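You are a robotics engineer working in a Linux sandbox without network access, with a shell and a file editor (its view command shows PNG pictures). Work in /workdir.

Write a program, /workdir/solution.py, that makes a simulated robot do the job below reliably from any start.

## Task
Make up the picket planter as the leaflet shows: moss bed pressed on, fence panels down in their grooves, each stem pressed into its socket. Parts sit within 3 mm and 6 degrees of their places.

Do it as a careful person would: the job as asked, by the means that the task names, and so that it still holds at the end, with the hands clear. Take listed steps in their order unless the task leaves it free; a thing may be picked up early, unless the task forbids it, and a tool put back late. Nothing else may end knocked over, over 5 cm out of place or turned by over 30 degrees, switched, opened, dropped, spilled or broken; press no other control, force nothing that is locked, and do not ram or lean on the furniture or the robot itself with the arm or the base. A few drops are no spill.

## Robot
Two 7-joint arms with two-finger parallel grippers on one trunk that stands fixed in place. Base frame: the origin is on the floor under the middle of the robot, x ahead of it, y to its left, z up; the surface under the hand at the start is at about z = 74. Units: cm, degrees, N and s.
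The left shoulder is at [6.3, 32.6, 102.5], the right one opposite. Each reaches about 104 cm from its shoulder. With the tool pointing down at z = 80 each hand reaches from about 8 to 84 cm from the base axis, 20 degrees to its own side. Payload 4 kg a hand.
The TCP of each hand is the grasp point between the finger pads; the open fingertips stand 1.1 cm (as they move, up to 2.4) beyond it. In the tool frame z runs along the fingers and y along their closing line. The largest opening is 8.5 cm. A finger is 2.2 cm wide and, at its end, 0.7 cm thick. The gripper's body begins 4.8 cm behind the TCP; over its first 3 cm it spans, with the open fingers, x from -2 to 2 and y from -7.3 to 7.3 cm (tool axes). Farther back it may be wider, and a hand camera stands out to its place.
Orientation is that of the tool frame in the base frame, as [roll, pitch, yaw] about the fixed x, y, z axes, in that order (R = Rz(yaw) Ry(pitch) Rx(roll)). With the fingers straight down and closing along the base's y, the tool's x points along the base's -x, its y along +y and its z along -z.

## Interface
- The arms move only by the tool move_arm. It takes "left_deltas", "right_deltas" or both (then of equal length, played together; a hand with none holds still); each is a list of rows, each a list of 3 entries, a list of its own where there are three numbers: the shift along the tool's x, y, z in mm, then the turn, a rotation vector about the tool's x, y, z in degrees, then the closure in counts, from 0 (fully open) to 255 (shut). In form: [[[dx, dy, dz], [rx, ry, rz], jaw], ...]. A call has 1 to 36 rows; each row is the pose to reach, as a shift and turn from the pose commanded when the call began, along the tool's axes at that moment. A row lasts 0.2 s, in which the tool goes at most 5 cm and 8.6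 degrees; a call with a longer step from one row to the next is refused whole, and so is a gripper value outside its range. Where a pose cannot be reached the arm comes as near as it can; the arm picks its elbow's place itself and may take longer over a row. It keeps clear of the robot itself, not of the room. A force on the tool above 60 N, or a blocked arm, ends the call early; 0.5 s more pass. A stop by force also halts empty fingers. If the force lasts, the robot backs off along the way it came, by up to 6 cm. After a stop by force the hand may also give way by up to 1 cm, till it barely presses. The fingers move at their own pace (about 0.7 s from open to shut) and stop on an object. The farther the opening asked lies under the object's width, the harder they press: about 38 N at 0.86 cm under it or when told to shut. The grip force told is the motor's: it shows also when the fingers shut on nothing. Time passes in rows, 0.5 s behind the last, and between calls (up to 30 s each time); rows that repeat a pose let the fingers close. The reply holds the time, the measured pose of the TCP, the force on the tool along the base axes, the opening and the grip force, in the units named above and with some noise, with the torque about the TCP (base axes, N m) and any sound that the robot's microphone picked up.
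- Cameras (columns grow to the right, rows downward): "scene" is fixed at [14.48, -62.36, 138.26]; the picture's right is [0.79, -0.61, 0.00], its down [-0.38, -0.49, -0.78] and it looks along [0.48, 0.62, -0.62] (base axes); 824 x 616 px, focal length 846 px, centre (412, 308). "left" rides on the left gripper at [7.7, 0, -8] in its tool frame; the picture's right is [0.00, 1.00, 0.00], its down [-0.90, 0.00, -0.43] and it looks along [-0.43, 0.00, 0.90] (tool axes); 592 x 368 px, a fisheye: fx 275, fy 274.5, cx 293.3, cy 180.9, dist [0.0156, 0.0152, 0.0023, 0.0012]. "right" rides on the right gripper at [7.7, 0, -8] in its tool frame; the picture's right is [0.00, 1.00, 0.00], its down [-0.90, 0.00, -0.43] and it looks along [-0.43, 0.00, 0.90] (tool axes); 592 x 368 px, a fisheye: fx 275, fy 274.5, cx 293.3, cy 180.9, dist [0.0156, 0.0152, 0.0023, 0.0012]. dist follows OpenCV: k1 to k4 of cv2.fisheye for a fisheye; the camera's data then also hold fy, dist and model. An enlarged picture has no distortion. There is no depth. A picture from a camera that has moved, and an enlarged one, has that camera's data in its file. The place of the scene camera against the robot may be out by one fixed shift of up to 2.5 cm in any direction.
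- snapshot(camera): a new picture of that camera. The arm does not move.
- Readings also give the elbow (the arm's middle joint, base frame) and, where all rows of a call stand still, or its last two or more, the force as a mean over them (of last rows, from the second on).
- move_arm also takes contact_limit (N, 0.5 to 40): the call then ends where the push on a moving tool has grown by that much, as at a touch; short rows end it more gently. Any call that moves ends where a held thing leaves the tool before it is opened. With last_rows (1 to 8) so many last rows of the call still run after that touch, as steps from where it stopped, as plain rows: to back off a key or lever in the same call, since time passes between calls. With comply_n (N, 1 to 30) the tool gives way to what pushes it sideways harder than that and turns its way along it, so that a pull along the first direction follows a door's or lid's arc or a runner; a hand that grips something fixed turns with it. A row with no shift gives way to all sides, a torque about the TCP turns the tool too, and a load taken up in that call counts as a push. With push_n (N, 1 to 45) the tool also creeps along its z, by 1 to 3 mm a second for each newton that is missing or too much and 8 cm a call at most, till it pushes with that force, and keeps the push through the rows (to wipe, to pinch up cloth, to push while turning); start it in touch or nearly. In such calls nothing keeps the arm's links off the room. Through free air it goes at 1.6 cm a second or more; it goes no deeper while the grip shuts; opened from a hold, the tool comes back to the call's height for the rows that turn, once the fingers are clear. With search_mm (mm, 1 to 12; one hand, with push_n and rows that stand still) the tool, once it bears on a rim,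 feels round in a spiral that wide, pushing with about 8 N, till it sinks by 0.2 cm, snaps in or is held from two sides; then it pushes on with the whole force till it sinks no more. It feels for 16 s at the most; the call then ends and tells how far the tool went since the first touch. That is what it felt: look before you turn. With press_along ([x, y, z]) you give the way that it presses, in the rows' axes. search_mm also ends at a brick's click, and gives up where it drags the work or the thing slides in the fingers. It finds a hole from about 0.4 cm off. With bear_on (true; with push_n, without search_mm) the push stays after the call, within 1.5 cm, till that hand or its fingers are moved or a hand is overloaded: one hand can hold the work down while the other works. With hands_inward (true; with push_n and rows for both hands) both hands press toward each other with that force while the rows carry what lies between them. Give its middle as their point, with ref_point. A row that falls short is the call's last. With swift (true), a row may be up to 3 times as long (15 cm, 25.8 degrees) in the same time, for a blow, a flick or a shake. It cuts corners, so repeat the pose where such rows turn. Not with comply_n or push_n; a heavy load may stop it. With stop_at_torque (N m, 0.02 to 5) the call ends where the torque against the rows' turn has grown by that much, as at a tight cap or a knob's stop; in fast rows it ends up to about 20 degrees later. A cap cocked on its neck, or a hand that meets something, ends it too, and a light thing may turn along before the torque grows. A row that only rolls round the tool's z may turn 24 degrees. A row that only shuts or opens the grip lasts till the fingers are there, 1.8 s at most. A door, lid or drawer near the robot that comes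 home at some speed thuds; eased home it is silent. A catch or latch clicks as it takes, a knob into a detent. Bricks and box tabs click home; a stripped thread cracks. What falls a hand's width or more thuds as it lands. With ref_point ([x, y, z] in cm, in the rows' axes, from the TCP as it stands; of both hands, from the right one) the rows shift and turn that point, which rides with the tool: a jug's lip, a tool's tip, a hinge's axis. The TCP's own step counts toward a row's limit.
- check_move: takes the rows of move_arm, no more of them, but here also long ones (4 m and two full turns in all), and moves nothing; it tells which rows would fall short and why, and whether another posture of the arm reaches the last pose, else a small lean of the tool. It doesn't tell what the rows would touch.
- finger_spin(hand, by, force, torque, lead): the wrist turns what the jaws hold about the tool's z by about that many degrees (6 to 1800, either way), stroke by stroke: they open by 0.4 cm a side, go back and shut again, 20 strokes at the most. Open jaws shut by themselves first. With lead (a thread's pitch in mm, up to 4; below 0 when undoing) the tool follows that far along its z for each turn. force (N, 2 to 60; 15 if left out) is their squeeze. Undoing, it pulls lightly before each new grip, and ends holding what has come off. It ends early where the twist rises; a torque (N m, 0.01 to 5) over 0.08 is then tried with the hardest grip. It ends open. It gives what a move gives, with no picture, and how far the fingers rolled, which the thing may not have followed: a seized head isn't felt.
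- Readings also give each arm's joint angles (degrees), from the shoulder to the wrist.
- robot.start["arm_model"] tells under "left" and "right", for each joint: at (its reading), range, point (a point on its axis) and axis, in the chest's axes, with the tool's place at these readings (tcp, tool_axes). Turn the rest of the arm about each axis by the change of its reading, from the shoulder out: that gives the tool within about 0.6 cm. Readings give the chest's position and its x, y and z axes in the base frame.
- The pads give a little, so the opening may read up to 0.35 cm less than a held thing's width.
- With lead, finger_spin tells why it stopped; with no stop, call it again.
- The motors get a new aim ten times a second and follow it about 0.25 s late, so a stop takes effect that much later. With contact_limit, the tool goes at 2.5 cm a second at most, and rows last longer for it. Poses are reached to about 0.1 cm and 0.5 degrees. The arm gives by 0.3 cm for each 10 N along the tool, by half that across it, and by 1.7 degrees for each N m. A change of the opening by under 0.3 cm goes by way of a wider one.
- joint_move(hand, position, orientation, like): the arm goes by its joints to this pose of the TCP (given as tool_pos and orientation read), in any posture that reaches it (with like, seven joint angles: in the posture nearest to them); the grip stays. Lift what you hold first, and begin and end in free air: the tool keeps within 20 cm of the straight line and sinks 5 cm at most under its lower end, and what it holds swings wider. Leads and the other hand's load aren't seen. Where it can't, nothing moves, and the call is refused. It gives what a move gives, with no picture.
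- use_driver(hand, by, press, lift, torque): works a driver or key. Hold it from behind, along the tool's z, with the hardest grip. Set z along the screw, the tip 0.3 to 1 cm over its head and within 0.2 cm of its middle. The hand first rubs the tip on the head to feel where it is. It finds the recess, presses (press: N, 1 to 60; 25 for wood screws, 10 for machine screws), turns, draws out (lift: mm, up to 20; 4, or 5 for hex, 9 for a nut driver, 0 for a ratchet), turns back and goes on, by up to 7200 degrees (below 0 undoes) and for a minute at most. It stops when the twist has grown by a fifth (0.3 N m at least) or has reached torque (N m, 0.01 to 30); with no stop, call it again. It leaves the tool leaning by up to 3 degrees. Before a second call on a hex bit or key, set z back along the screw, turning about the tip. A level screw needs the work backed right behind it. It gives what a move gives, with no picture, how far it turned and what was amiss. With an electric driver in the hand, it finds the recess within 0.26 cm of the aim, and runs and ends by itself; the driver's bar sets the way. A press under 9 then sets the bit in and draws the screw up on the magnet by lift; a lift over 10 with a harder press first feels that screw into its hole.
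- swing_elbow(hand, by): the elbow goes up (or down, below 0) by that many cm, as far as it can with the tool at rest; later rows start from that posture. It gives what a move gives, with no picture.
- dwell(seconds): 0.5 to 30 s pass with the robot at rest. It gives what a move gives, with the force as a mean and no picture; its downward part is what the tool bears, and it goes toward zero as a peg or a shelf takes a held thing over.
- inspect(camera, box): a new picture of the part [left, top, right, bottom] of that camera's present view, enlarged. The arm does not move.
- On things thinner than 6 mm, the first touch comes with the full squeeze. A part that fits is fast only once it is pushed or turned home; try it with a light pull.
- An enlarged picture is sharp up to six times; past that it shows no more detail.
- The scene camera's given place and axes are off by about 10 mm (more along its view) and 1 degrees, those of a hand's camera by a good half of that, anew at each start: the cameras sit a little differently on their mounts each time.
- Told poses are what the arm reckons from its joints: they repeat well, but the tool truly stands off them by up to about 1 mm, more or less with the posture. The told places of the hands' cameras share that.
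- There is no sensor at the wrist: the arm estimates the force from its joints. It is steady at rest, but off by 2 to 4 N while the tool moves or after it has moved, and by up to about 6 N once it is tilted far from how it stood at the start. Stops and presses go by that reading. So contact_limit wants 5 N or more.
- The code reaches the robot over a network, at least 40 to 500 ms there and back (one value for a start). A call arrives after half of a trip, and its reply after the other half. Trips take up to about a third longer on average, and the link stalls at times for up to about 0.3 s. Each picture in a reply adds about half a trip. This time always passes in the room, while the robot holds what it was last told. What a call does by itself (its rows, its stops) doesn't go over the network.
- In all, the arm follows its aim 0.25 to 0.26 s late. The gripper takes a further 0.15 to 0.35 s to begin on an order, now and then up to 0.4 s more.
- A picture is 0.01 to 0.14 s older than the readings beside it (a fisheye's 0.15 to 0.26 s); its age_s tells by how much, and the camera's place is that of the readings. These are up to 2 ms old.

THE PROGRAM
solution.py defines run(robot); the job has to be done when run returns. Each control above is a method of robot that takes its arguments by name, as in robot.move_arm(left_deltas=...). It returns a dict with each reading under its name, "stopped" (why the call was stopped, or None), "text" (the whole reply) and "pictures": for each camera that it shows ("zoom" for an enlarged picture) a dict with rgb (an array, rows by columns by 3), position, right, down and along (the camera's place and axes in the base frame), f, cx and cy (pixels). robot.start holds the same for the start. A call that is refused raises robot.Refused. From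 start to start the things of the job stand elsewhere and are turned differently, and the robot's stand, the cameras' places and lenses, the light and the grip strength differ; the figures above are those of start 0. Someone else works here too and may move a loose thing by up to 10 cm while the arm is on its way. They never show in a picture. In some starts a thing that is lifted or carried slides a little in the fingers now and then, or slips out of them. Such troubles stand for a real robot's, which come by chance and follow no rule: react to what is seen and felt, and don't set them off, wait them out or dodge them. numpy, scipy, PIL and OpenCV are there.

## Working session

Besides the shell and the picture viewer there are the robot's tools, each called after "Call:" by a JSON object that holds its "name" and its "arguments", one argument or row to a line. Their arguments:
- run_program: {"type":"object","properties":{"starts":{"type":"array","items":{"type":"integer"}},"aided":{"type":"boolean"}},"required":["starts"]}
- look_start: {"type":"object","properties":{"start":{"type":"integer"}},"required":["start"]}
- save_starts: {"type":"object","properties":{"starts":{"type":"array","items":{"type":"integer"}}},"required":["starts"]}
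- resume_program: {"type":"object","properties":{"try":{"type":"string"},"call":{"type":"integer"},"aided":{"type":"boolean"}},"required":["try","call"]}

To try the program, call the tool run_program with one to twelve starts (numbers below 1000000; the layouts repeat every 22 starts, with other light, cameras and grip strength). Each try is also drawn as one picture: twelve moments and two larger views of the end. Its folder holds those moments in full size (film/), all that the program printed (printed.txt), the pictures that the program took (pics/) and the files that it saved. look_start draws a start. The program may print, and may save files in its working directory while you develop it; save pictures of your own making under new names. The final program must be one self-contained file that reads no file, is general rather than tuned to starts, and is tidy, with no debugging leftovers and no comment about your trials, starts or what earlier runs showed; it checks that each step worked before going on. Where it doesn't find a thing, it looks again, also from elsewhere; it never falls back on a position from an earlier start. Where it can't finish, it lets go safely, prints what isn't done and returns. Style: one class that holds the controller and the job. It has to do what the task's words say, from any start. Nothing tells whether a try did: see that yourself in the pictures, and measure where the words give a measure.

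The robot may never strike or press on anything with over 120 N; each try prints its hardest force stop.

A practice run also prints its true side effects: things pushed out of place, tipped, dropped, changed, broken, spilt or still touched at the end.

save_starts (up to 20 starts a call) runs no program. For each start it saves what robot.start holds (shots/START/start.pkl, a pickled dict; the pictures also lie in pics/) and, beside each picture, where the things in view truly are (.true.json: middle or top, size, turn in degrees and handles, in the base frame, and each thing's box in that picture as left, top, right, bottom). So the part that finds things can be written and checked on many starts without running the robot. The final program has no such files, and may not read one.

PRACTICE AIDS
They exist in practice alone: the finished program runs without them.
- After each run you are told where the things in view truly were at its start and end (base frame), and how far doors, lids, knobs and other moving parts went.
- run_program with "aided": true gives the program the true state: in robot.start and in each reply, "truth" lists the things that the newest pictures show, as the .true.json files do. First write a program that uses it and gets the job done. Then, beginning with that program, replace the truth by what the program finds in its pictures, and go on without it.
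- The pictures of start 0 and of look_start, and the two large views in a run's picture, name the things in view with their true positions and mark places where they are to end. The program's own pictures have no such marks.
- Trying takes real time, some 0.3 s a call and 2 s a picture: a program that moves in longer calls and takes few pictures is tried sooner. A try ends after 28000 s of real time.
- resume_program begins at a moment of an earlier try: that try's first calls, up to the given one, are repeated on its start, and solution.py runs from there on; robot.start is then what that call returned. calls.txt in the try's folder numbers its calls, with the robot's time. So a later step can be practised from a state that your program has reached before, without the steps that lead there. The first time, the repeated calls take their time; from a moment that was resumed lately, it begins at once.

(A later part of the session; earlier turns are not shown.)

View /workdir/runs/026_start112/film.png

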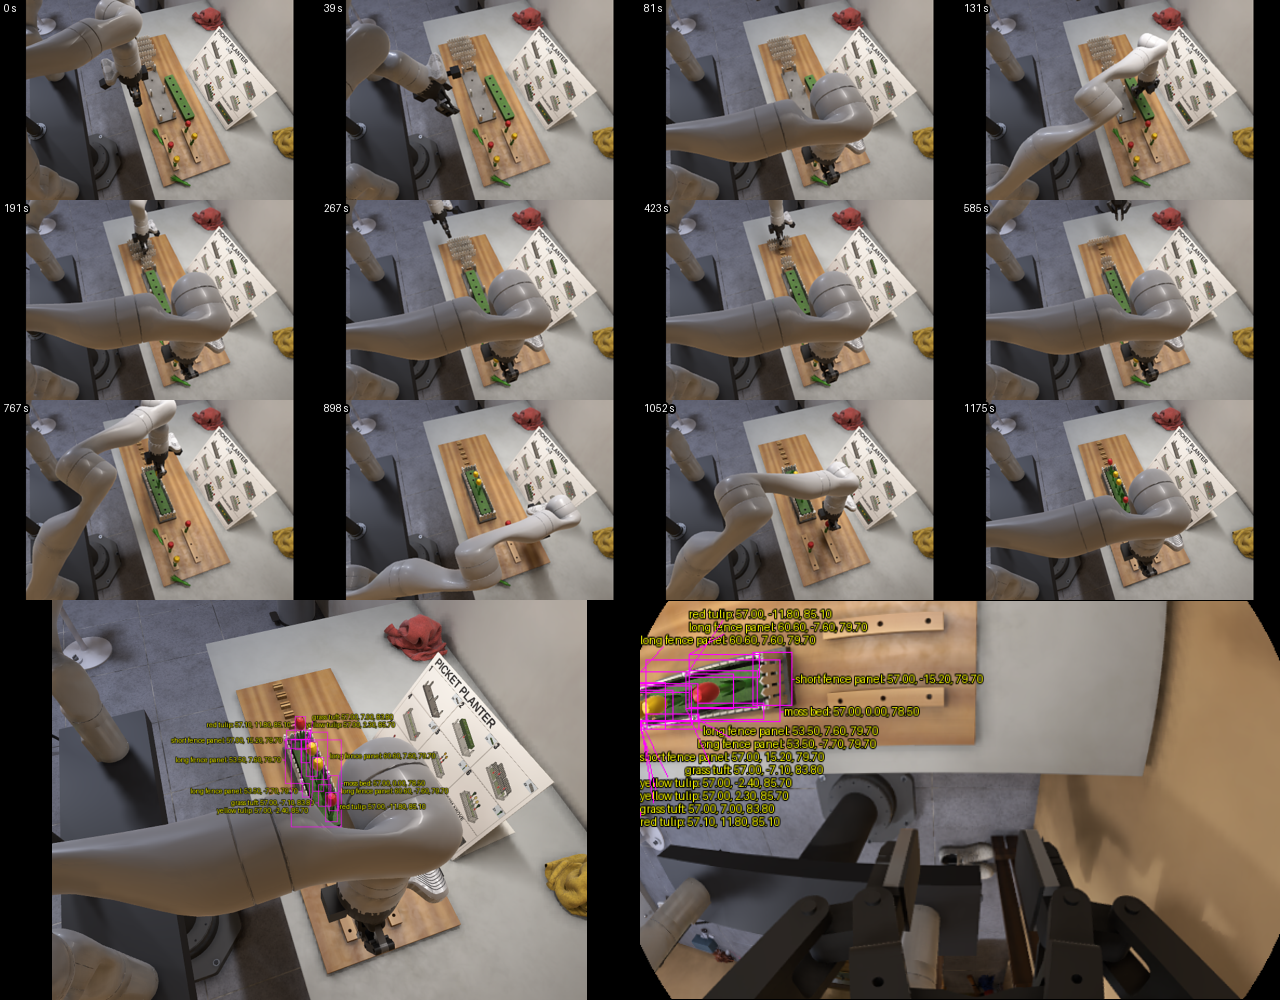

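Call:
{"name": "run_program", "arguments": {
  "starts": [117,118,119,120,121,122,123,124,125,126],
  "aided": false
}}

```text
start 117: the program ran to its end; ended at 1188 s after 472 calls; force stops 0; side effects: none; picture: runs/027_start117/film.png
truly, at the start (base frame, cm): long fence panel middle [43.0, 25.5, 78.1], turned 0.0 degrees; long fence panel middle [43.0, 21.3, 78.1], turned 0.0 degrees; long fence panel middle [43.0, 17.1, 78.1], turned 0.0 degrees; long fence panel middle [43.0, 12.9, 78.1], turned 0.0 degrees; short fence panel middle [43.0, 8.7, 78.1], turned 0.0 degrees; short fence panel middle [43.0, 4.5, 78.1], turned 0.0 degrees; moss bed middle [57.7, -7.0, 76.9], turned 64.0 degrees; red tulip middle [48.0, -39.5, 81.7], turned -90.0 degrees; grass tuft middle [57.0, -41.9, 76.3], turned -165.0 degrees; yellow tulip middle [48.0, -46.0, 82.3], turned -90.0 degrees; yellow tulip middle [37.5, -52.5, 82.3], turned -90.0 degrees; grass tuft middle [33.4, -10.0, 76.3], turned -20.0 degrees; red tulip middle [37.5, -46.0, 81.7], turned -90.0 degrees; planter base middle [42.0, -15.0, 79.0], turned -90.0 degrees; planter kit board middle [46.0, -15.0, 75.4], turned -90.0 degrees
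truly, at the end (base frame, cm): long fence panel middle [38.4, -7.3, 79.7], turned -90.0 degrees; long fence panel middle [38.4, -22.6, 79.7], turned -90.0 degrees; long fence panel middle [45.6, -7.4, 79.7], turned -90.0 degrees; long fence panel middle [45.6, -22.6, 79.7], turned -90.0 degrees; short fence panel middle [42.1, -30.1, 79.7], turned 0.0 degrees; short fence panel middle [41.9, 0.2, 79.7], turned 0.0 degrees; moss bed middle [42.0, -15.0, 78.5], turned 90.0 degrees; red tulip middle [42.0, -3.2, 85.1], turned -90.0 degrees; grass tuft middle [42.0, -22.0, 83.8], turned -178.0 degrees; yellow tulip middle [42.0, -17.3, 85.7], turned -73.0 degrees; yellow tulip middle [42.0, -12.6, 85.7], turned -89.0 degrees; grass tuft middle [42.0, -8.0, 83.8], turned 0.0 degrees; red tulip middle [42.1, -26.7, 85.1], turned -91.0 degrees
Setback: the short panel slipped out of the fingers.
The planter is made up.

start 118: the program ran to its end; ended at 1096 s after 403 calls; force stops 0; side effects: none; picture: runs/027_start118/film.png
truly, at the start (base frame, cm): long fence panel middle [43.0, 30.5, 78.1], turned 0.0 degrees; long fence panel middle [43.0, 26.3, 78.1], turned 0.0 degrees; long fence panel middle [43.0, 22.1, 78.1], turned 0.0 degrees; long fence panel middle [43.0, 17.9, 78.1], turned 0.0 degrees; short fence panel middle [43.0, 13.7, 78.1], turned 0.0 degrees; short fence panel middle [43.0, 9.5, 78.1], turned 0.0 degrees; moss bed middle [61.5, -9.4, 76.9], turned 82.0 degrees; red tulip middle [48.0, -34.5, 81.7], turned -90.0 degrees; grass tuft middle [34.0, -31.7, 76.3], turned 1.0 degrees; yellow tulip middle [48.0, -41.0, 82.3], turned -90.0 degrees; yellow tulip middle [37.5, -47.5, 82.3], turned -90.0 degrees; grass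 tuft middle [32.8, -38.8, 76.3], turned -146.0 degrees; red tulip middle [37.5, -41.0, 81.7], turned -90.0 degrees; planter base middle [42.0, -10.0, 79.0], turned -90.0 degrees; planter kit board middle [46.0, -10.0, 75.4], turned -90.0 degrees
truly, at the end (base frame, cm): long fence panel middle [38.5, -2.4, 79.7], turned -90.0 degrees; long fence panel middle [38.4, -17.6, 79.7], turned 90.0 degrees; long fence panel middle [45.6, -2.4, 79.7], turned -90.0 degrees; long fence panel middle [45.6, -17.6, 79.7], turned -90.0 degrees; short fence panel middle [42.0, 5.2, 79.7], turned 0.0 degrees; short fence panel middle [42.0, -25.2, 79.7], turned 1.0 degrees; moss bed middle [42.0, -10.0, 78.5], turned 90.0 degrees; red tulip middle [42.0, -21.7, 85.1], turned -88.0 degrees; grass tuft middle [42.0, -17.1, 83.8], turned 179.0 degrees; yellow tulip middle [42.0, -12.3, 85.7], turned -90.0 degrees; yellow tulip middle [42.0, -7.6, 85.7], turned -90.0 degrees; grass tuft middle [42.1, -2.9, 83.8], turned -1.0 degrees; red tulip middle [42.1, 1.8, 85.1], turned -90.0 degrees
The planter is made up.

start 119: the program ran to its end; ended at 1173 s after 481 calls; force stops 0; side effects: none; picture: runs/027_start119/film.png
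truly, at the start (base frame, cm): long fence panel middle [58.0, 30.5, 78.1], turned 0.0 degrees; long fence panel middle [58.0, 26.3, 78.1], turned 0.0 degrees; long fence panel middle [58.0, 22.1, 78.1], turned 0.0 degrees; long fence panel middle [58.0, 17.9, 78.1], turned 0.0 degrees; short fence panel middle [58.0, 13.7, 78.1], turned 0.0 degrees; short fence panel middle [58.0, 9.5, 78.1], turned 0.0 degrees; moss bed middle [73.2, -1.7, 76.9], turned -77.0 degrees; red tulip middle [63.0, -34.5, 81.7], turned -90.0 degrees; grass tuft middle [54.7, -30.3, 76.3], turned 109.0 degrees; yellow tulip middle [63.0, -41.0, 82.3], turned -90.0 degrees; yellow tulip middle [52.5, -47.5, 82.3], turned -90.0 degrees; grass tuft middle [71.2, -38.3, 76.3], turned -40.0 degrees; red tulip middle [52.5, -41.0, 81.7], turned -90.0 degrees; planter base middle [57.0, -10.0, 79.0], turned -90.0 degrees; planter kit board middle [61.0, -10.0, 75.4], turned -90.0 degrees
truly, at the end (base frame, cm): long fence panel middle [53.4, -17.7, 79.7], turned 90.0 degrees; long fence panel middle [53.4, -2.4, 79.7], turned 90.0 degrees; long fence panel middle [60.6, -17.6, 79.7], turned 90.0 degrees; long fence panel middle [60.6, -2.4, 79.7], turned 90.0 degrees; short fence panel middle [57.1, -25.2, 79.7], turned 0.0 degrees; short fence panel middle [57.0, 5.2, 79.7], turned 0.0 degrees; moss bed middle [57.0, -10.0, 78.5], turned -90.0 degrees; red tulip middle [57.0, -21.7, 85.1], turned -88.0 degrees; grass tuft middle [57.0, -17.0, 83.8], turned -178.0 degrees; yellow tulip middle [57.0, -12.3, 85.7], turned -66.0 degrees; yellow tulip middle [57.0, -7.7, 85.7], turned -90.0 degrees; grass tuft middle [57.0, -2.9, 83.8], turned -2.0 degrees; red tulip middle [57.0, 1.7,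 85.1], turned -89.0 degrees
Setback: the long panel slipped out of the fingers.
The planter is made up.

start 120: the program ran to its end; ended at 992 s after 405 calls; force stops 0; side effects: none; picture: runs/027_start120/film.png
truly, at the start (base frame, cm): long fence panel middle [48.0, 45.5, 78.1], turned 0.0 degrees; long fence panel middle [48.0, 41.3, 78.1], turned 0.0 degrees; long fence panel middle [48.0, 37.1, 78.1], turned 0.0 degrees; long fence panel middle [48.0, 32.9, 78.1], turned 0.0 degrees; short fence panel middle [48.0, 28.7, 78.1], turned 0.0 degrees; short fence panel middle [48.0, 24.5, 78.1], turned 0.0 degrees; moss bed middle [59.7, 31.7, 76.9], turned 92.0 degrees; red tulip middle [53.0, -19.5, 81.7], turned -90.0 degrees; grass tuft middle [62.4, -31.9, 76.3], turned 150.0 degrees; yellow tulip middle [53.0, -26.0, 82.3], turned -90.0 degrees; yellow tulip middle [42.5, -32.5, 82.3], turned -90.0 degrees; grass tuft middle [37.1, 4.5, 76.3], turned 155.0 degrees; red tulip middle [42.5, -26.0, 81.7], turned -90.0 degrees; planter base middle [47.0, 5.0, 79.0], turned -90.0 degrees; planter kit board middle [51.0, 5.0, 75.4], turned -90.0 degrees; planter leaflet middle [86.0, 8.7, 87.3], turned -79.0 degrees
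truly, at the end (base frame, cm): long fence panel middle [43.5, 12.6, 79.7], turned 90.0 degrees; long fence panel middle [43.5, -2.6, 79.7], turned -90.0 degrees; long fence panel middle [50.6, 12.6, 79.7], turned 90.0 degrees; long fence panel middle [50.6, -2.6, 79.7], turned -90.0 degrees; short fence panel middle [47.0, 20.2, 79.7], turned 0.0 degrees; short fence panel middle [47.1, -10.2, 79.7], turned 0.0 degrees; moss bed middle [47.0, 5.0, 78.5], turned 90.0 degrees; red tulip middle [47.1, -6.7, 85.1], turned -90.0 degrees; grass tuft middle [47.0, 12.1, 83.8], turned -1.0 degrees; yellow tulip middle [47.0, 2.7, 85.7], turned -90.0 degrees; yellow tulip middle [47.0, 7.4, 85.7], turned -90.0 degrees; grass tuft middle [47.0, -2.0, 83.8], turned -178.0 degrees; red tulip middle [47.0, 16.8, 85.1], turned -89.0 degrees
The planter is made up.

start 121: the program ran to its end; ended at 1177 s after 454 calls; force stops 0; side effects: none; picture: runs/027_start121/film.png
truly, at the start (base frame, cm): long fence panel middle [48.0, 45.5, 78.1], turned 0.0 degrees; long fence panel middle [48.0, 41.3, 78.1], turned 0.0 degrees; long fence panel middle [48.0, 37.1, 78.1], turned 0.0 degrees; long fence panel middle [48.0, 32.9, 78.1], turned 0.0 degrees; short fence panel middle [48.0, 28.7, 78.1], turned 0.0 degrees; short fence panel middle [48.0, 24.5, 78.1], turned 0.0 degrees; moss bed middle [63.5, 14.1, 76.9], turned -84.0 degrees; red tulip middle [53.0, -19.5, 81.7], turned -90.0 degrees; grass tuft middle [68.1, -17.9, 75.7], turned -117.0 degrees; yellow tulip middle [53.0, -26.0, 82.3], turned -90.0 degrees; yellow tulip middle [42.5, -32.5, 82.3], turned -90.0 degrees; grass tuft middle [57.5, -30.5, 76.3], turned -159.0 degrees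; red tulip middle [42.5, -26.0, 81.7], turned -90.0 degrees; planter base middle [47.0, 5.0, 79.0], turned -90.0 degrees; planter kit board middle [51.0, 5.0, 75.4], turned -90.0 degrees; planter leaflet middle [82.2, 6.0, 87.3], turned -88.0 degrees
truly, at the end (base frame, cm): long fence panel middle [43.5, -2.7, 79.7], turned -90.0 degrees; long fence panel middle [43.4, 12.6, 79.7], turned -90.0 degrees; long fence panel middle [50.6, 12.6, 79.7], turned 90.0 degrees; long fence panel middle [50.6, -2.6, 79.7], turned 90.0 degrees; short fence panel middle [47.0, 20.2, 79.7], turned 1.0 degrees; short fence panel middle [47.1, -10.2, 79.7], turned 0.0 degrees; moss bed middle [47.0, 5.0, 78.5], turned -90.0 degrees; red tulip middle [47.1, -6.7, 85.1], turned -90.0 degrees; grass tuft middle [47.0, 12.0, 83.8], turned -108.0 degrees; yellow tulip middle [47.0, 2.6, 85.7], turned -91.0 degrees; yellow tulip middle [47.0, 7.3, 85.7], turned -91.0 degrees; grass tuft middle [47.0, -2.1, 83.8], turned 179.0 degrees; red tulip middle [47.1, 16.7, 85.1], turned -90.0 degrees
Setback: the long panel slipped out of the fingers.
The planter is made up.

start 122: the program ran to its end; ended at 1154 s after 419 calls; force stops 0; side effects: none; picture: runs/027_start122/film.png
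truly, at the start (base frame, cm): long fence panel middle [58.0, 30.5, 78.1], turned 0.0 degrees; long fence panel middle [58.0, 26.3, 78.1], turned 0.0 degrees; long fence panel middle [58.0, 22.1, 78.1], turned 0.0 degrees; long fence panel middle [58.0, 17.9, 78.1], turned 0.0 degrees; short fence panel middle [58.0, 13.7, 78.1], turned 0.0 degrees; short fence panel middle [58.0, 9.5, 78.1], turned 0.0 degrees; moss bed middle [72.4, -12.7, 76.9], turned -108.0 degrees; red tulip middle [63.0, -34.5, 81.7], turned -90.0 degrees; grass tuft middle [50.2, -30.8, 76.3], turned -59.0 degrees; yellow tulip middle [63.0, -41.0, 82.3], turned -90.0 degrees; yellow tulip middle [52.5, -47.5, 82.3], turned -90.0 degrees; grass tuft middle [48.1, -18.5, 76.3], turned 146.0 degrees; red tulip middle [52.5, -41.0, 81.7], turned -90.0 degrees; planter base middle [57.0, -10.0, 79.0], turned -90.0 degrees; planter kit board middle [61.0, -10.0, 75.4], turned -90.0 degrees
truly, at the end (base frame, cm): long fence panel middle [53.4, -17.6, 79.7], turned -90.0 degrees; long fence panel middle [53.4, -2.4, 79.7], turned -90.0 degrees; long fence panel middle [60.6, -17.6, 79.7], turned -90.0 degrees; long fence panel middle [60.6, -2.4, 79.7], turned -90.0 degrees; short fence panel middle [57.1, -25.1, 79.7], turned 0.0 degrees; short fence panel middle [57.0, 5.2, 79.7], turned 0.0 degrees; moss bed middle [57.0, -10.0, 78.5], turned -90.0 degrees; red tulip middle [57.0, -21.7, 85.1], turned -90.0 degrees; grass tuft middle [57.0, -2.9, 83.8], turned 0.0 degrees; yellow tulip middle [57.0, -12.3, 85.7], turned -89.0 degrees; yellow tulip middle [57.0, -7.6, 85.7], turned -90.0 degrees; grass tuft middle [57.0, -17.1, 83.8], turned -179.0 degrees; red tulip middle [57.0,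 1.7, 85.1], turned -88.0 degrees
The planter is made up.

start 123: the program ran to its end; ended at 1357 s after 541 calls; force stops 0; side effects: none; picture: runs/027_start123/film.png
truly, at the start (base frame, cm): long fence panel middle [43.0, 30.5, 78.1], turned 0.0 degrees; long fence panel middle [43.0, 26.3, 78.1], turned 0.0 degrees; long fence panel middle [43.0, 22.1, 78.1], turned 0.0 degrees; long fence panel middle [43.0, 17.9, 78.1], turned 0.0 degrees; short fence panel middle [43.0, 13.7, 78.1], turned 0.0 degrees; short fence panel middle [43.0, 9.5, 78.1], turned 0.0 degrees; moss bed middle [31.1, -11.0, 76.9], turned -94.0 degrees; red tulip middle [48.0, -34.5, 81.7], turned -90.0 degrees; grass tuft middle [31.4, -39.0, 76.1], turned 50.0 degrees; yellow tulip middle [48.0, -41.0, 82.3], turned -90.0 degrees; yellow tulip middle [37.5, -47.5, 82.3], turned -90.0 degrees; grass tuft middle [55.1, -14.7, 76.3], turned 93.0 degrees; red tulip middle [37.5, -41.0, 81.7], turned -90.0 degrees; planter base middle [42.0, -10.0, 79.0], turned -90.0 degrees; planter kit board middle [46.0, -10.0, 75.4], turned -90.0 degrees; planter leaflet middle [75.1, -1.7, 87.3], turned -94.0 degrees
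truly, at the end (base frame, cm): long fence panel middle [38.4, -2.4, 79.7], turned -90.0 degrees; long fence panel middle [38.4, -17.6, 79.7], turned 90.0 degrees; long fence panel middle [45.6, -2.3, 79.7], turned 90.0 degrees; long fence panel middle [45.6, -17.6, 79.7], turned -90.0 degrees; short fence panel middle [42.0, 5.2, 79.7], turned 0.0 degrees; short fence panel middle [42.0, -25.2, 79.7], turned 0.0 degrees; moss bed middle [42.0, -10.0, 78.5], turned -90.0 degrees; red tulip middle [42.1, -21.7, 85.1], turned -90.0 degrees; grass tuft middle [42.1, -17.0, 83.8], turned -170.0 degrees; yellow tulip middle [42.0, -12.3, 85.7], turned -88.0 degrees; yellow tulip middle [42.0, -7.6, 85.7], turned -91.0 degrees; grass tuft middle [42.0, -2.9, 83.8], turned -3.0 degrees; red tulip middle [42.1, 1.8, 85.1], turned -103.0 degrees
Setback: the short panel slipped out of the fingers.
Setback: the grass tuft slipped out of the fingers.
The planter is made up.

start 124: the program ran to its end; ended at 1038 s after 426 calls; force stops 0; side effects: none; picture: runs/027_start124/film.png
truly, at the start (base frame, cm): long fence panel middle [63.0, 35.5, 78.1], turned 0.0 degrees; long fence panel middle [63.0, 31.3, 78.1], turned 0.0 degrees; long fence panel middle [63.0, 27.1, 78.1], turned 0.0 degrees; long fence panel middle [63.0, 22.9, 78.1], turned 0.0 degrees; short fence panel middle [63.0, 18.7, 78.1], turned 0.0 degrees; short fence panel middle [63.0, 14.5, 78.1], turned 0.0 degrees; moss bed middle [73.5, -5.0, 76.9], turned -90.0 degrees; red tulip middle [68.0, -29.5, 81.7], turned -90.0 degrees; grass tuft middle [87.1, -18.8, 75.1], turned 119.0 degrees; yellow tulip middle [68.0, -36.0, 82.3], turned -90.0 degrees; yellow tulip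 middle [57.5, -42.5, 82.3], turned -90.0 degrees; grass tuft middle [53.1, -6.1, 76.3], turned -157.0 degrees; red tulip middle [57.5, -36.0, 81.7], turned -90.0 degrees; planter base middle [62.0, -5.0, 79.0], turned -90.0 degrees; planter kit board middle [66.0, -5.0, 75.4], turned -90.0 degrees
truly, at the end (base frame, cm): long fence panel middle [58.3, -12.6, 79.7], turned -90.0 degrees; long fence panel middle [58.4, 2.5, 79.7], turned -90.0 degrees; long fence panel middle [65.6, -12.6, 79.7], turned -90.0 degrees; long fence panel middle [65.6, 2.6, 79.7], turned -90.0 degrees; short fence panel middle [62.0, -20.2, 79.7], turned 0.0 degrees; short fence panel middle [62.0, 10.2, 79.7], turned 1.0 degrees; moss bed middle [62.0, -5.0, 78.5], turned -90.0 degrees; red tulip middle [61.9, -16.8, 85.1], turned -90.0 degrees; grass tuft middle [62.0, 2.0, 83.8], turned -73.0 degrees; yellow tulip middle [61.9, -7.4, 85.7], turned -71.0 degrees; yellow tulip middle [62.0, -2.7, 85.7], turned -89.0 degrees; grass tuft middle [62.0, -12.1, 84.1], turned -179.0 degrees; red tulip middle [61.9, 6.8, 85.1], turned -152.0 degrees
Setback: the red tulip could not be made out in the hand.
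The planter is made up.

start 125: the program ran to its end; ended at 1151 s after 463 calls; force stops 0; side effects: none; picture: runs/027_start125/film.png
truly, at the start (base frame, cm): long fence panel middle [48.0, 30.5, 78.1], turned 0.0 degrees; long fence panel middle [48.0, 26.3, 78.1], turned 0.0 degrees; long fence panel middle [48.0, 22.1, 78.1], turned 0.0 degrees; long fence panel middle [48.0, 17.9, 78.1], turned 0.0 degrees; short fence panel middle [48.0, 13.7, 78.1], turned 0.0 degrees; short fence panel middle [48.0, 9.5, 78.1], turned 0.0 degrees; moss bed middle [61.8, 2.6, 76.9], turned -92.0 degrees; red tulip middle [53.0, -34.5, 81.7], turned -90.0 degrees; grass tuft middle [62.3, -28.4, 76.3], turned -99.0 degrees; yellow tulip middle [53.0, -41.0, 82.3], turned -90.0 degrees; yellow tulip middle [42.5, -47.5, 82.3], turned -90.0 degrees; grass tuft middle [35.6, -40.0, 76.0], turned 111.0 degrees; red tulip middle [42.5, -41.0, 81.7], turned -90.0 degrees; planter base middle [47.0, -10.0, 79.0], turned -90.0 degrees; planter kit board middle [51.0, -10.0, 75.4], turned -90.0 degrees
truly, at the end (base frame, cm): long fence panel middle [43.5, -2.4, 79.7], turned -90.0 degrees; long fence panel middle [43.4, -17.6, 79.7], turned -90.0 degrees; long fence panel middle [50.6, -2.4, 79.7], turned -90.0 degrees; long fence panel middle [50.6, -17.6, 79.7], turned -90.0 degrees; short fence panel middle [47.0, -25.2, 79.7], turned -1.0 degrees; short fence panel middle [47.0, 5.2, 79.7], turned 1.0 degrees; moss bed middle [47.0, -10.0, 78.5], turned -90.0 degrees; red tulip middle [47.1, -21.7, 85.1], turned -87.0 degrees; grass tuft middle [47.0, -17.0, 83.8], turned -179.0 degrees; yellow tulip middle [47.0, -12.3, 85.7],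 turned -87.0 degrees; yellow tulip middle [47.0, -7.6, 85.7], turned -90.0 degrees; grass tuft middle [47.0, -2.9, 83.8], turned 35.0 degrees; red tulip middle [47.0, 1.8, 85.1], turned -89.0 degrees
Setback: the moss bed slipped out of the fingers.
The planter is made up.

start 126: the program ran to its end; ended at 1020 s after 390 calls; force stops 0; side effects: none; picture: runs/027_start126/film.png
truly, at the start (base frame, cm): long fence panel middle [43.0, 25.5, 78.1], turned 0.0 degrees; long fence panel middle [43.0, 21.3, 78.1], turned 0.0 degrees; long fence panel middle [43.0, 17.1, 78.1], turned 0.0 degrees; long fence panel middle [43.0, 12.9, 78.1], turned 0.0 degrees; short fence panel middle [43.0, 8.7, 78.1], turned 0.0 degrees; short fence panel middle [43.0, 4.5, 78.1], turned 0.0 degrees; moss bed middle [32.5, -3.5, 76.9], turned 89.0 degrees; red tulip middle [48.0, -39.5, 81.7], turned -90.0 degrees; grass tuft middle [56.3, -49.6, 76.3], turned -11.0 degrees; yellow tulip middle [48.0, -46.0, 82.3], turned -90.0 degrees; yellow tulip middle [37.5, -52.5, 82.3], turned -90.0 degrees; grass tuft middle [29.5, -53.2, 75.9], turned -63.0 degrees; red tulip middle [37.5, -46.0, 81.7], turned -90.0 degrees; planter leaflet middle [76.0, -3.1, 87.3], turned -83.0 degrees; planter base middle [42.0, -15.0, 79.0], turned -90.0 degrees; planter kit board middle [46.0, -15.0, 75.4], turned -90.0 degrees
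truly, at the end (base frame, cm): long fence panel middle [38.4, -7.4, 79.7], turned 90.0 degrees; long fence panel middle [38.4, -22.6, 79.7], turned 90.0 degrees; long fence panel middle [45.6, -7.5, 79.7], turned 90.0 degrees; long fence panel middle [45.6, -22.6, 79.7], turned -90.0 degrees; short fence panel middle [42.0, -30.2, 79.7], turned 0.0 degrees; short fence panel middle [42.0, 0.2, 79.7], turned 0.0 degrees; moss bed middle [42.0, -15.0, 78.5], turned 90.0 degrees; red tulip middle [42.0, -3.3, 85.1], turned -90.0 degrees; grass tuft middle [42.1, -7.9, 83.8], turned 1.0 degrees; yellow tulip middle [42.0, -17.4, 85.7], turned -73.0 degrees; yellow tulip middle [42.0, -12.7, 85.7], turned -91.0 degrees; grass tuft middle [42.0, -22.0, 83.8], turned -170.0 degrees; red tulip middle [42.0, -26.8, 85.1], turned -72.0 degrees
The planter is made up.
```

```bash
cd /workdir && cat runs/027_start124/printed.txt | head -30; cat lg.sh; wc -l runs/027_start124/calls.txt; tail -150 runs/027_start124/calls.txt | cut -c1-220
```

```text
Setback: the red tulip could not be made out in the hand.
The planter is made up.
#!/bin/bash
grep -v "scan\|  aim\|^parts\|calibrate\|planter base\|^     [a-z]\|  got" runs/$1/log.txt | sed -e 's/RuntimeError//; s/long panel/LP/g; s/contact_limit/cl/; s/  */ /g; s/ [0-9.]*s$//' | cut -c1-${2:-165}
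426 runs/027_start124/calls.txt
277 656.9 s move_arm
278 659.3 s move_arm
279 661.3 s move_arm
280 665.3 s move_arm
281 668.3 s move_arm
282 668.4 s inspect
283 673.0 s move_arm
284 673.2 s inspect
285 676.6 s move_arm
286 682.9 s move_arm
287 688.0 s move_arm
288 688.1 s inspect
289 692.6 s move_arm
290 694.8 s move_arm
291 696.7 s move_arm
292 698.7 s move_arm
293 705.3 s move_arm
294 707.5 s move_arm
295 712.3 s move_arm
296 712.5 s inspect
297 712.6 s inspect
298 716.2 s move_arm
299 716.4 s inspect
300 716.5 s inspect
301 718.3 s move_arm
302 721.8 s move_arm
303 724.0 s move_arm
304 728.6 s move_arm
305 730.0 s move_arm
306 731.4 s move_arm
307 736.4 s move_arm
308 737.8 s move_arm
309 740.0 s move_arm
310 742.0 s move_arm
311 746.0 s move_arm
312 750.5 s move_arm
313 757.3 s move_arm
314 760.9 s move_arm
315 761.0 s inspect
316 765.5 s move_arm
317 765.6 s inspect
318 770.3 s move_arm
319 776.3 s move_arm
320 778.7 s move_arm
321 778.8 s inspect
322 783.1 s move_arm
323 785.3 s move_arm
324 787.5 s move_arm
325 789.6 s move_arm
326 792.6 s move_arm
327 795.0 s move_arm
328 797.2 s move_arm
329 799.0 s move_arm
330 803.0 s move_arm
331 806.2 s move_arm
332 806.3 s inspect
333 810.9 s move_arm
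334 811.0 s inspect
335 817.4 s move_arm
336 819.2 s move_arm
337 823.4 s move_arm
338 823.5 s inspect
339 828.0 s move_arm
340 830.0 s move_arm
341 832.0 s move_arm
342 834.1 s move_arm
343 839.8 s move_arm
344 842.7 s move_arm
345 847.5 s move_arm
346 847.6 s inspect
347 847.8 s inspect
348 851.0 s move_arm
349 854.4 s move_arm
350 855.8 s move_arm
351 858.0 s move_arm
352 863.1 s move_arm
353 864.5 s move_arm
354 866.9 s move_arm
355 870.9 s move_arm
356 876.6 s move_arm
357 878.2 s move_arm
358 882.7 s move_arm
359 882.8 s inspect
360 887.2 s move_arm
361 889.4 s move_arm
362 891.4 s move_arm
363 893.5 s move_arm
364 896.0 s move_arm
365 899.7 s move_arm
366 899.8 s inspect
367 900.0 s inspect
368 904.1 s move_arm
369 907.5 s move_arm
370 909.7 s move_arm
371 914.7 s move_arm
372 916.1 s move_arm
373 918.4 s move_arm
374 922.4 s move_arm
375 927.5 s move_arm
376 928.9 s move_arm
377 931.4 s move_arm
378 931.5 s inspect
379 935.9 s move_arm
380 937.9 s move_arm
381 939.7 s move_arm
382 941.7 s move_arm
383 946.5 s move_arm
384 951.7 s move_arm
385 951.8 s inspect
386 952.0 s inspect
387 959.0 s move_arm
388 960.2 s joint_move
389 961.2 s move_arm
390 966.3 s move_arm
391 967.7 s joint_move
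392 968.7 s move_arm
393 973.3 s move_arm
394 977.4 s move_arm
395 977.5 s inspect
396 977.7 s inspect
397 981.5 s move_arm
398 981.6 s inspect
399 981.8 s inspect
400 983.5 s move_arm
401 983.6 s inspect
402 983.9 s inspect
403 985.6 s move_arm
404 989.0 s move_arm
405 990.5 s move_arm
406 991.9 s move_arm
407 994.1 s move_arm
408 999.1 s move_arm
409 1000.5 s move_arm
410 1002.8 s move_arm
411 1006.8 s move_arm
412 1011.1 s move_arm
413 1014.2 s move_arm
414 1014.3 s inspect
415 1017.6 s move_arm
416 1017.7 s inspect
417 1021.4 s move_arm
418 1026.2 s move_arm
419 1026.3 s inspect
420 1029.8 s move_arm
421 1029.9 s inspect
422 1031.7 s joint_move
423 1032.7 s move_arm
424 1035.8 s move_arm
425 1037.0 s joint_move
426 1038.0 s move_arm
```

View /workdir/runs/027_start124/film.png

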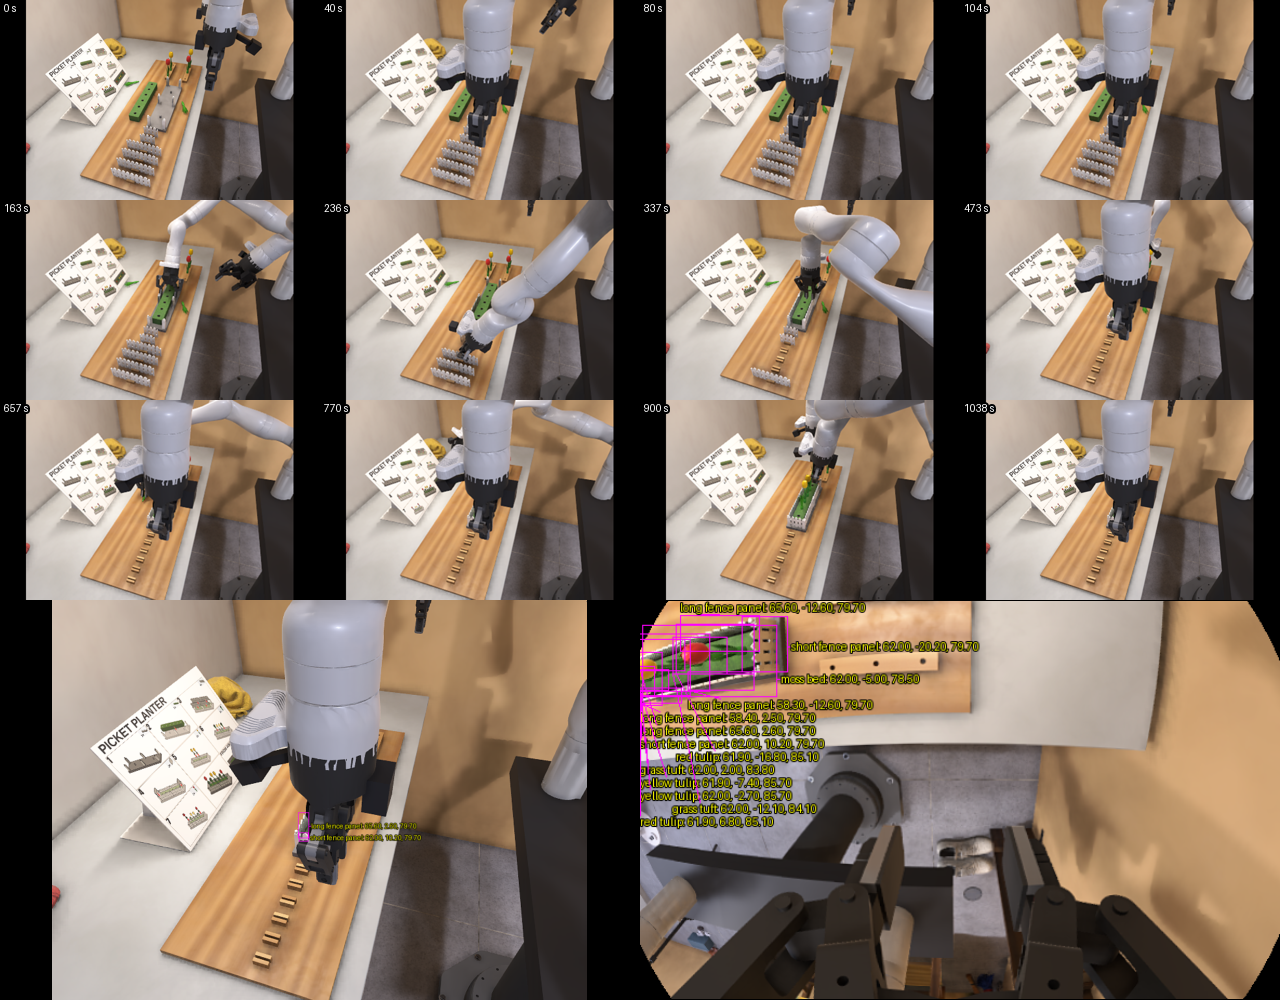

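```bash
cd /workdir && wc -l src/*.py && cat build.sh && cat src/head.py
```

```text
   82 src/body.py
   83 src/dbg.py
   19 src/drop.py
  154 src/find.py
  178 src/geo.py
   22 src/head.py
  939 src/job.py
  182 src/parts.py
  101 src/pic.py
 1760 total
#!/bin/bash
cd /workdir
python - "$1" <<'P'
import sys
s="\n\n\n".join(open(f'src/{f}.py').read().strip() for f in 'head geo body pic parts find job'.split())+"\n"
open('final.py','w').write(s)
open('solution.py','w').write(s+(open('src/dbg.py').read() if sys.argv[1]!='final' else ''))
P
"""Make up the picket planter: moss bed, fence panels, tulips and grass tufts.

The hand cameras are calibrated on the planter base and find the parts. One hand sets each part while
the other watches, so the part is measured against the base before it goes in and after.
Units are cm and degrees; poses are 4 x 4 matrices.
"""
from collections import namedtuple
from contextlib import suppress
from functools import cache
from itertools import product
from types import SimpleNamespace

import cv2
import numpy as np
from numpy.linalg import inv, norm
from scipy import ndimage
from scipy.sparse.csgraph import dijkstra
from scipy.spatial import ConvexHull
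from scipy.spatial.transform import Rotation

cv2.setNumThreads(1)
```

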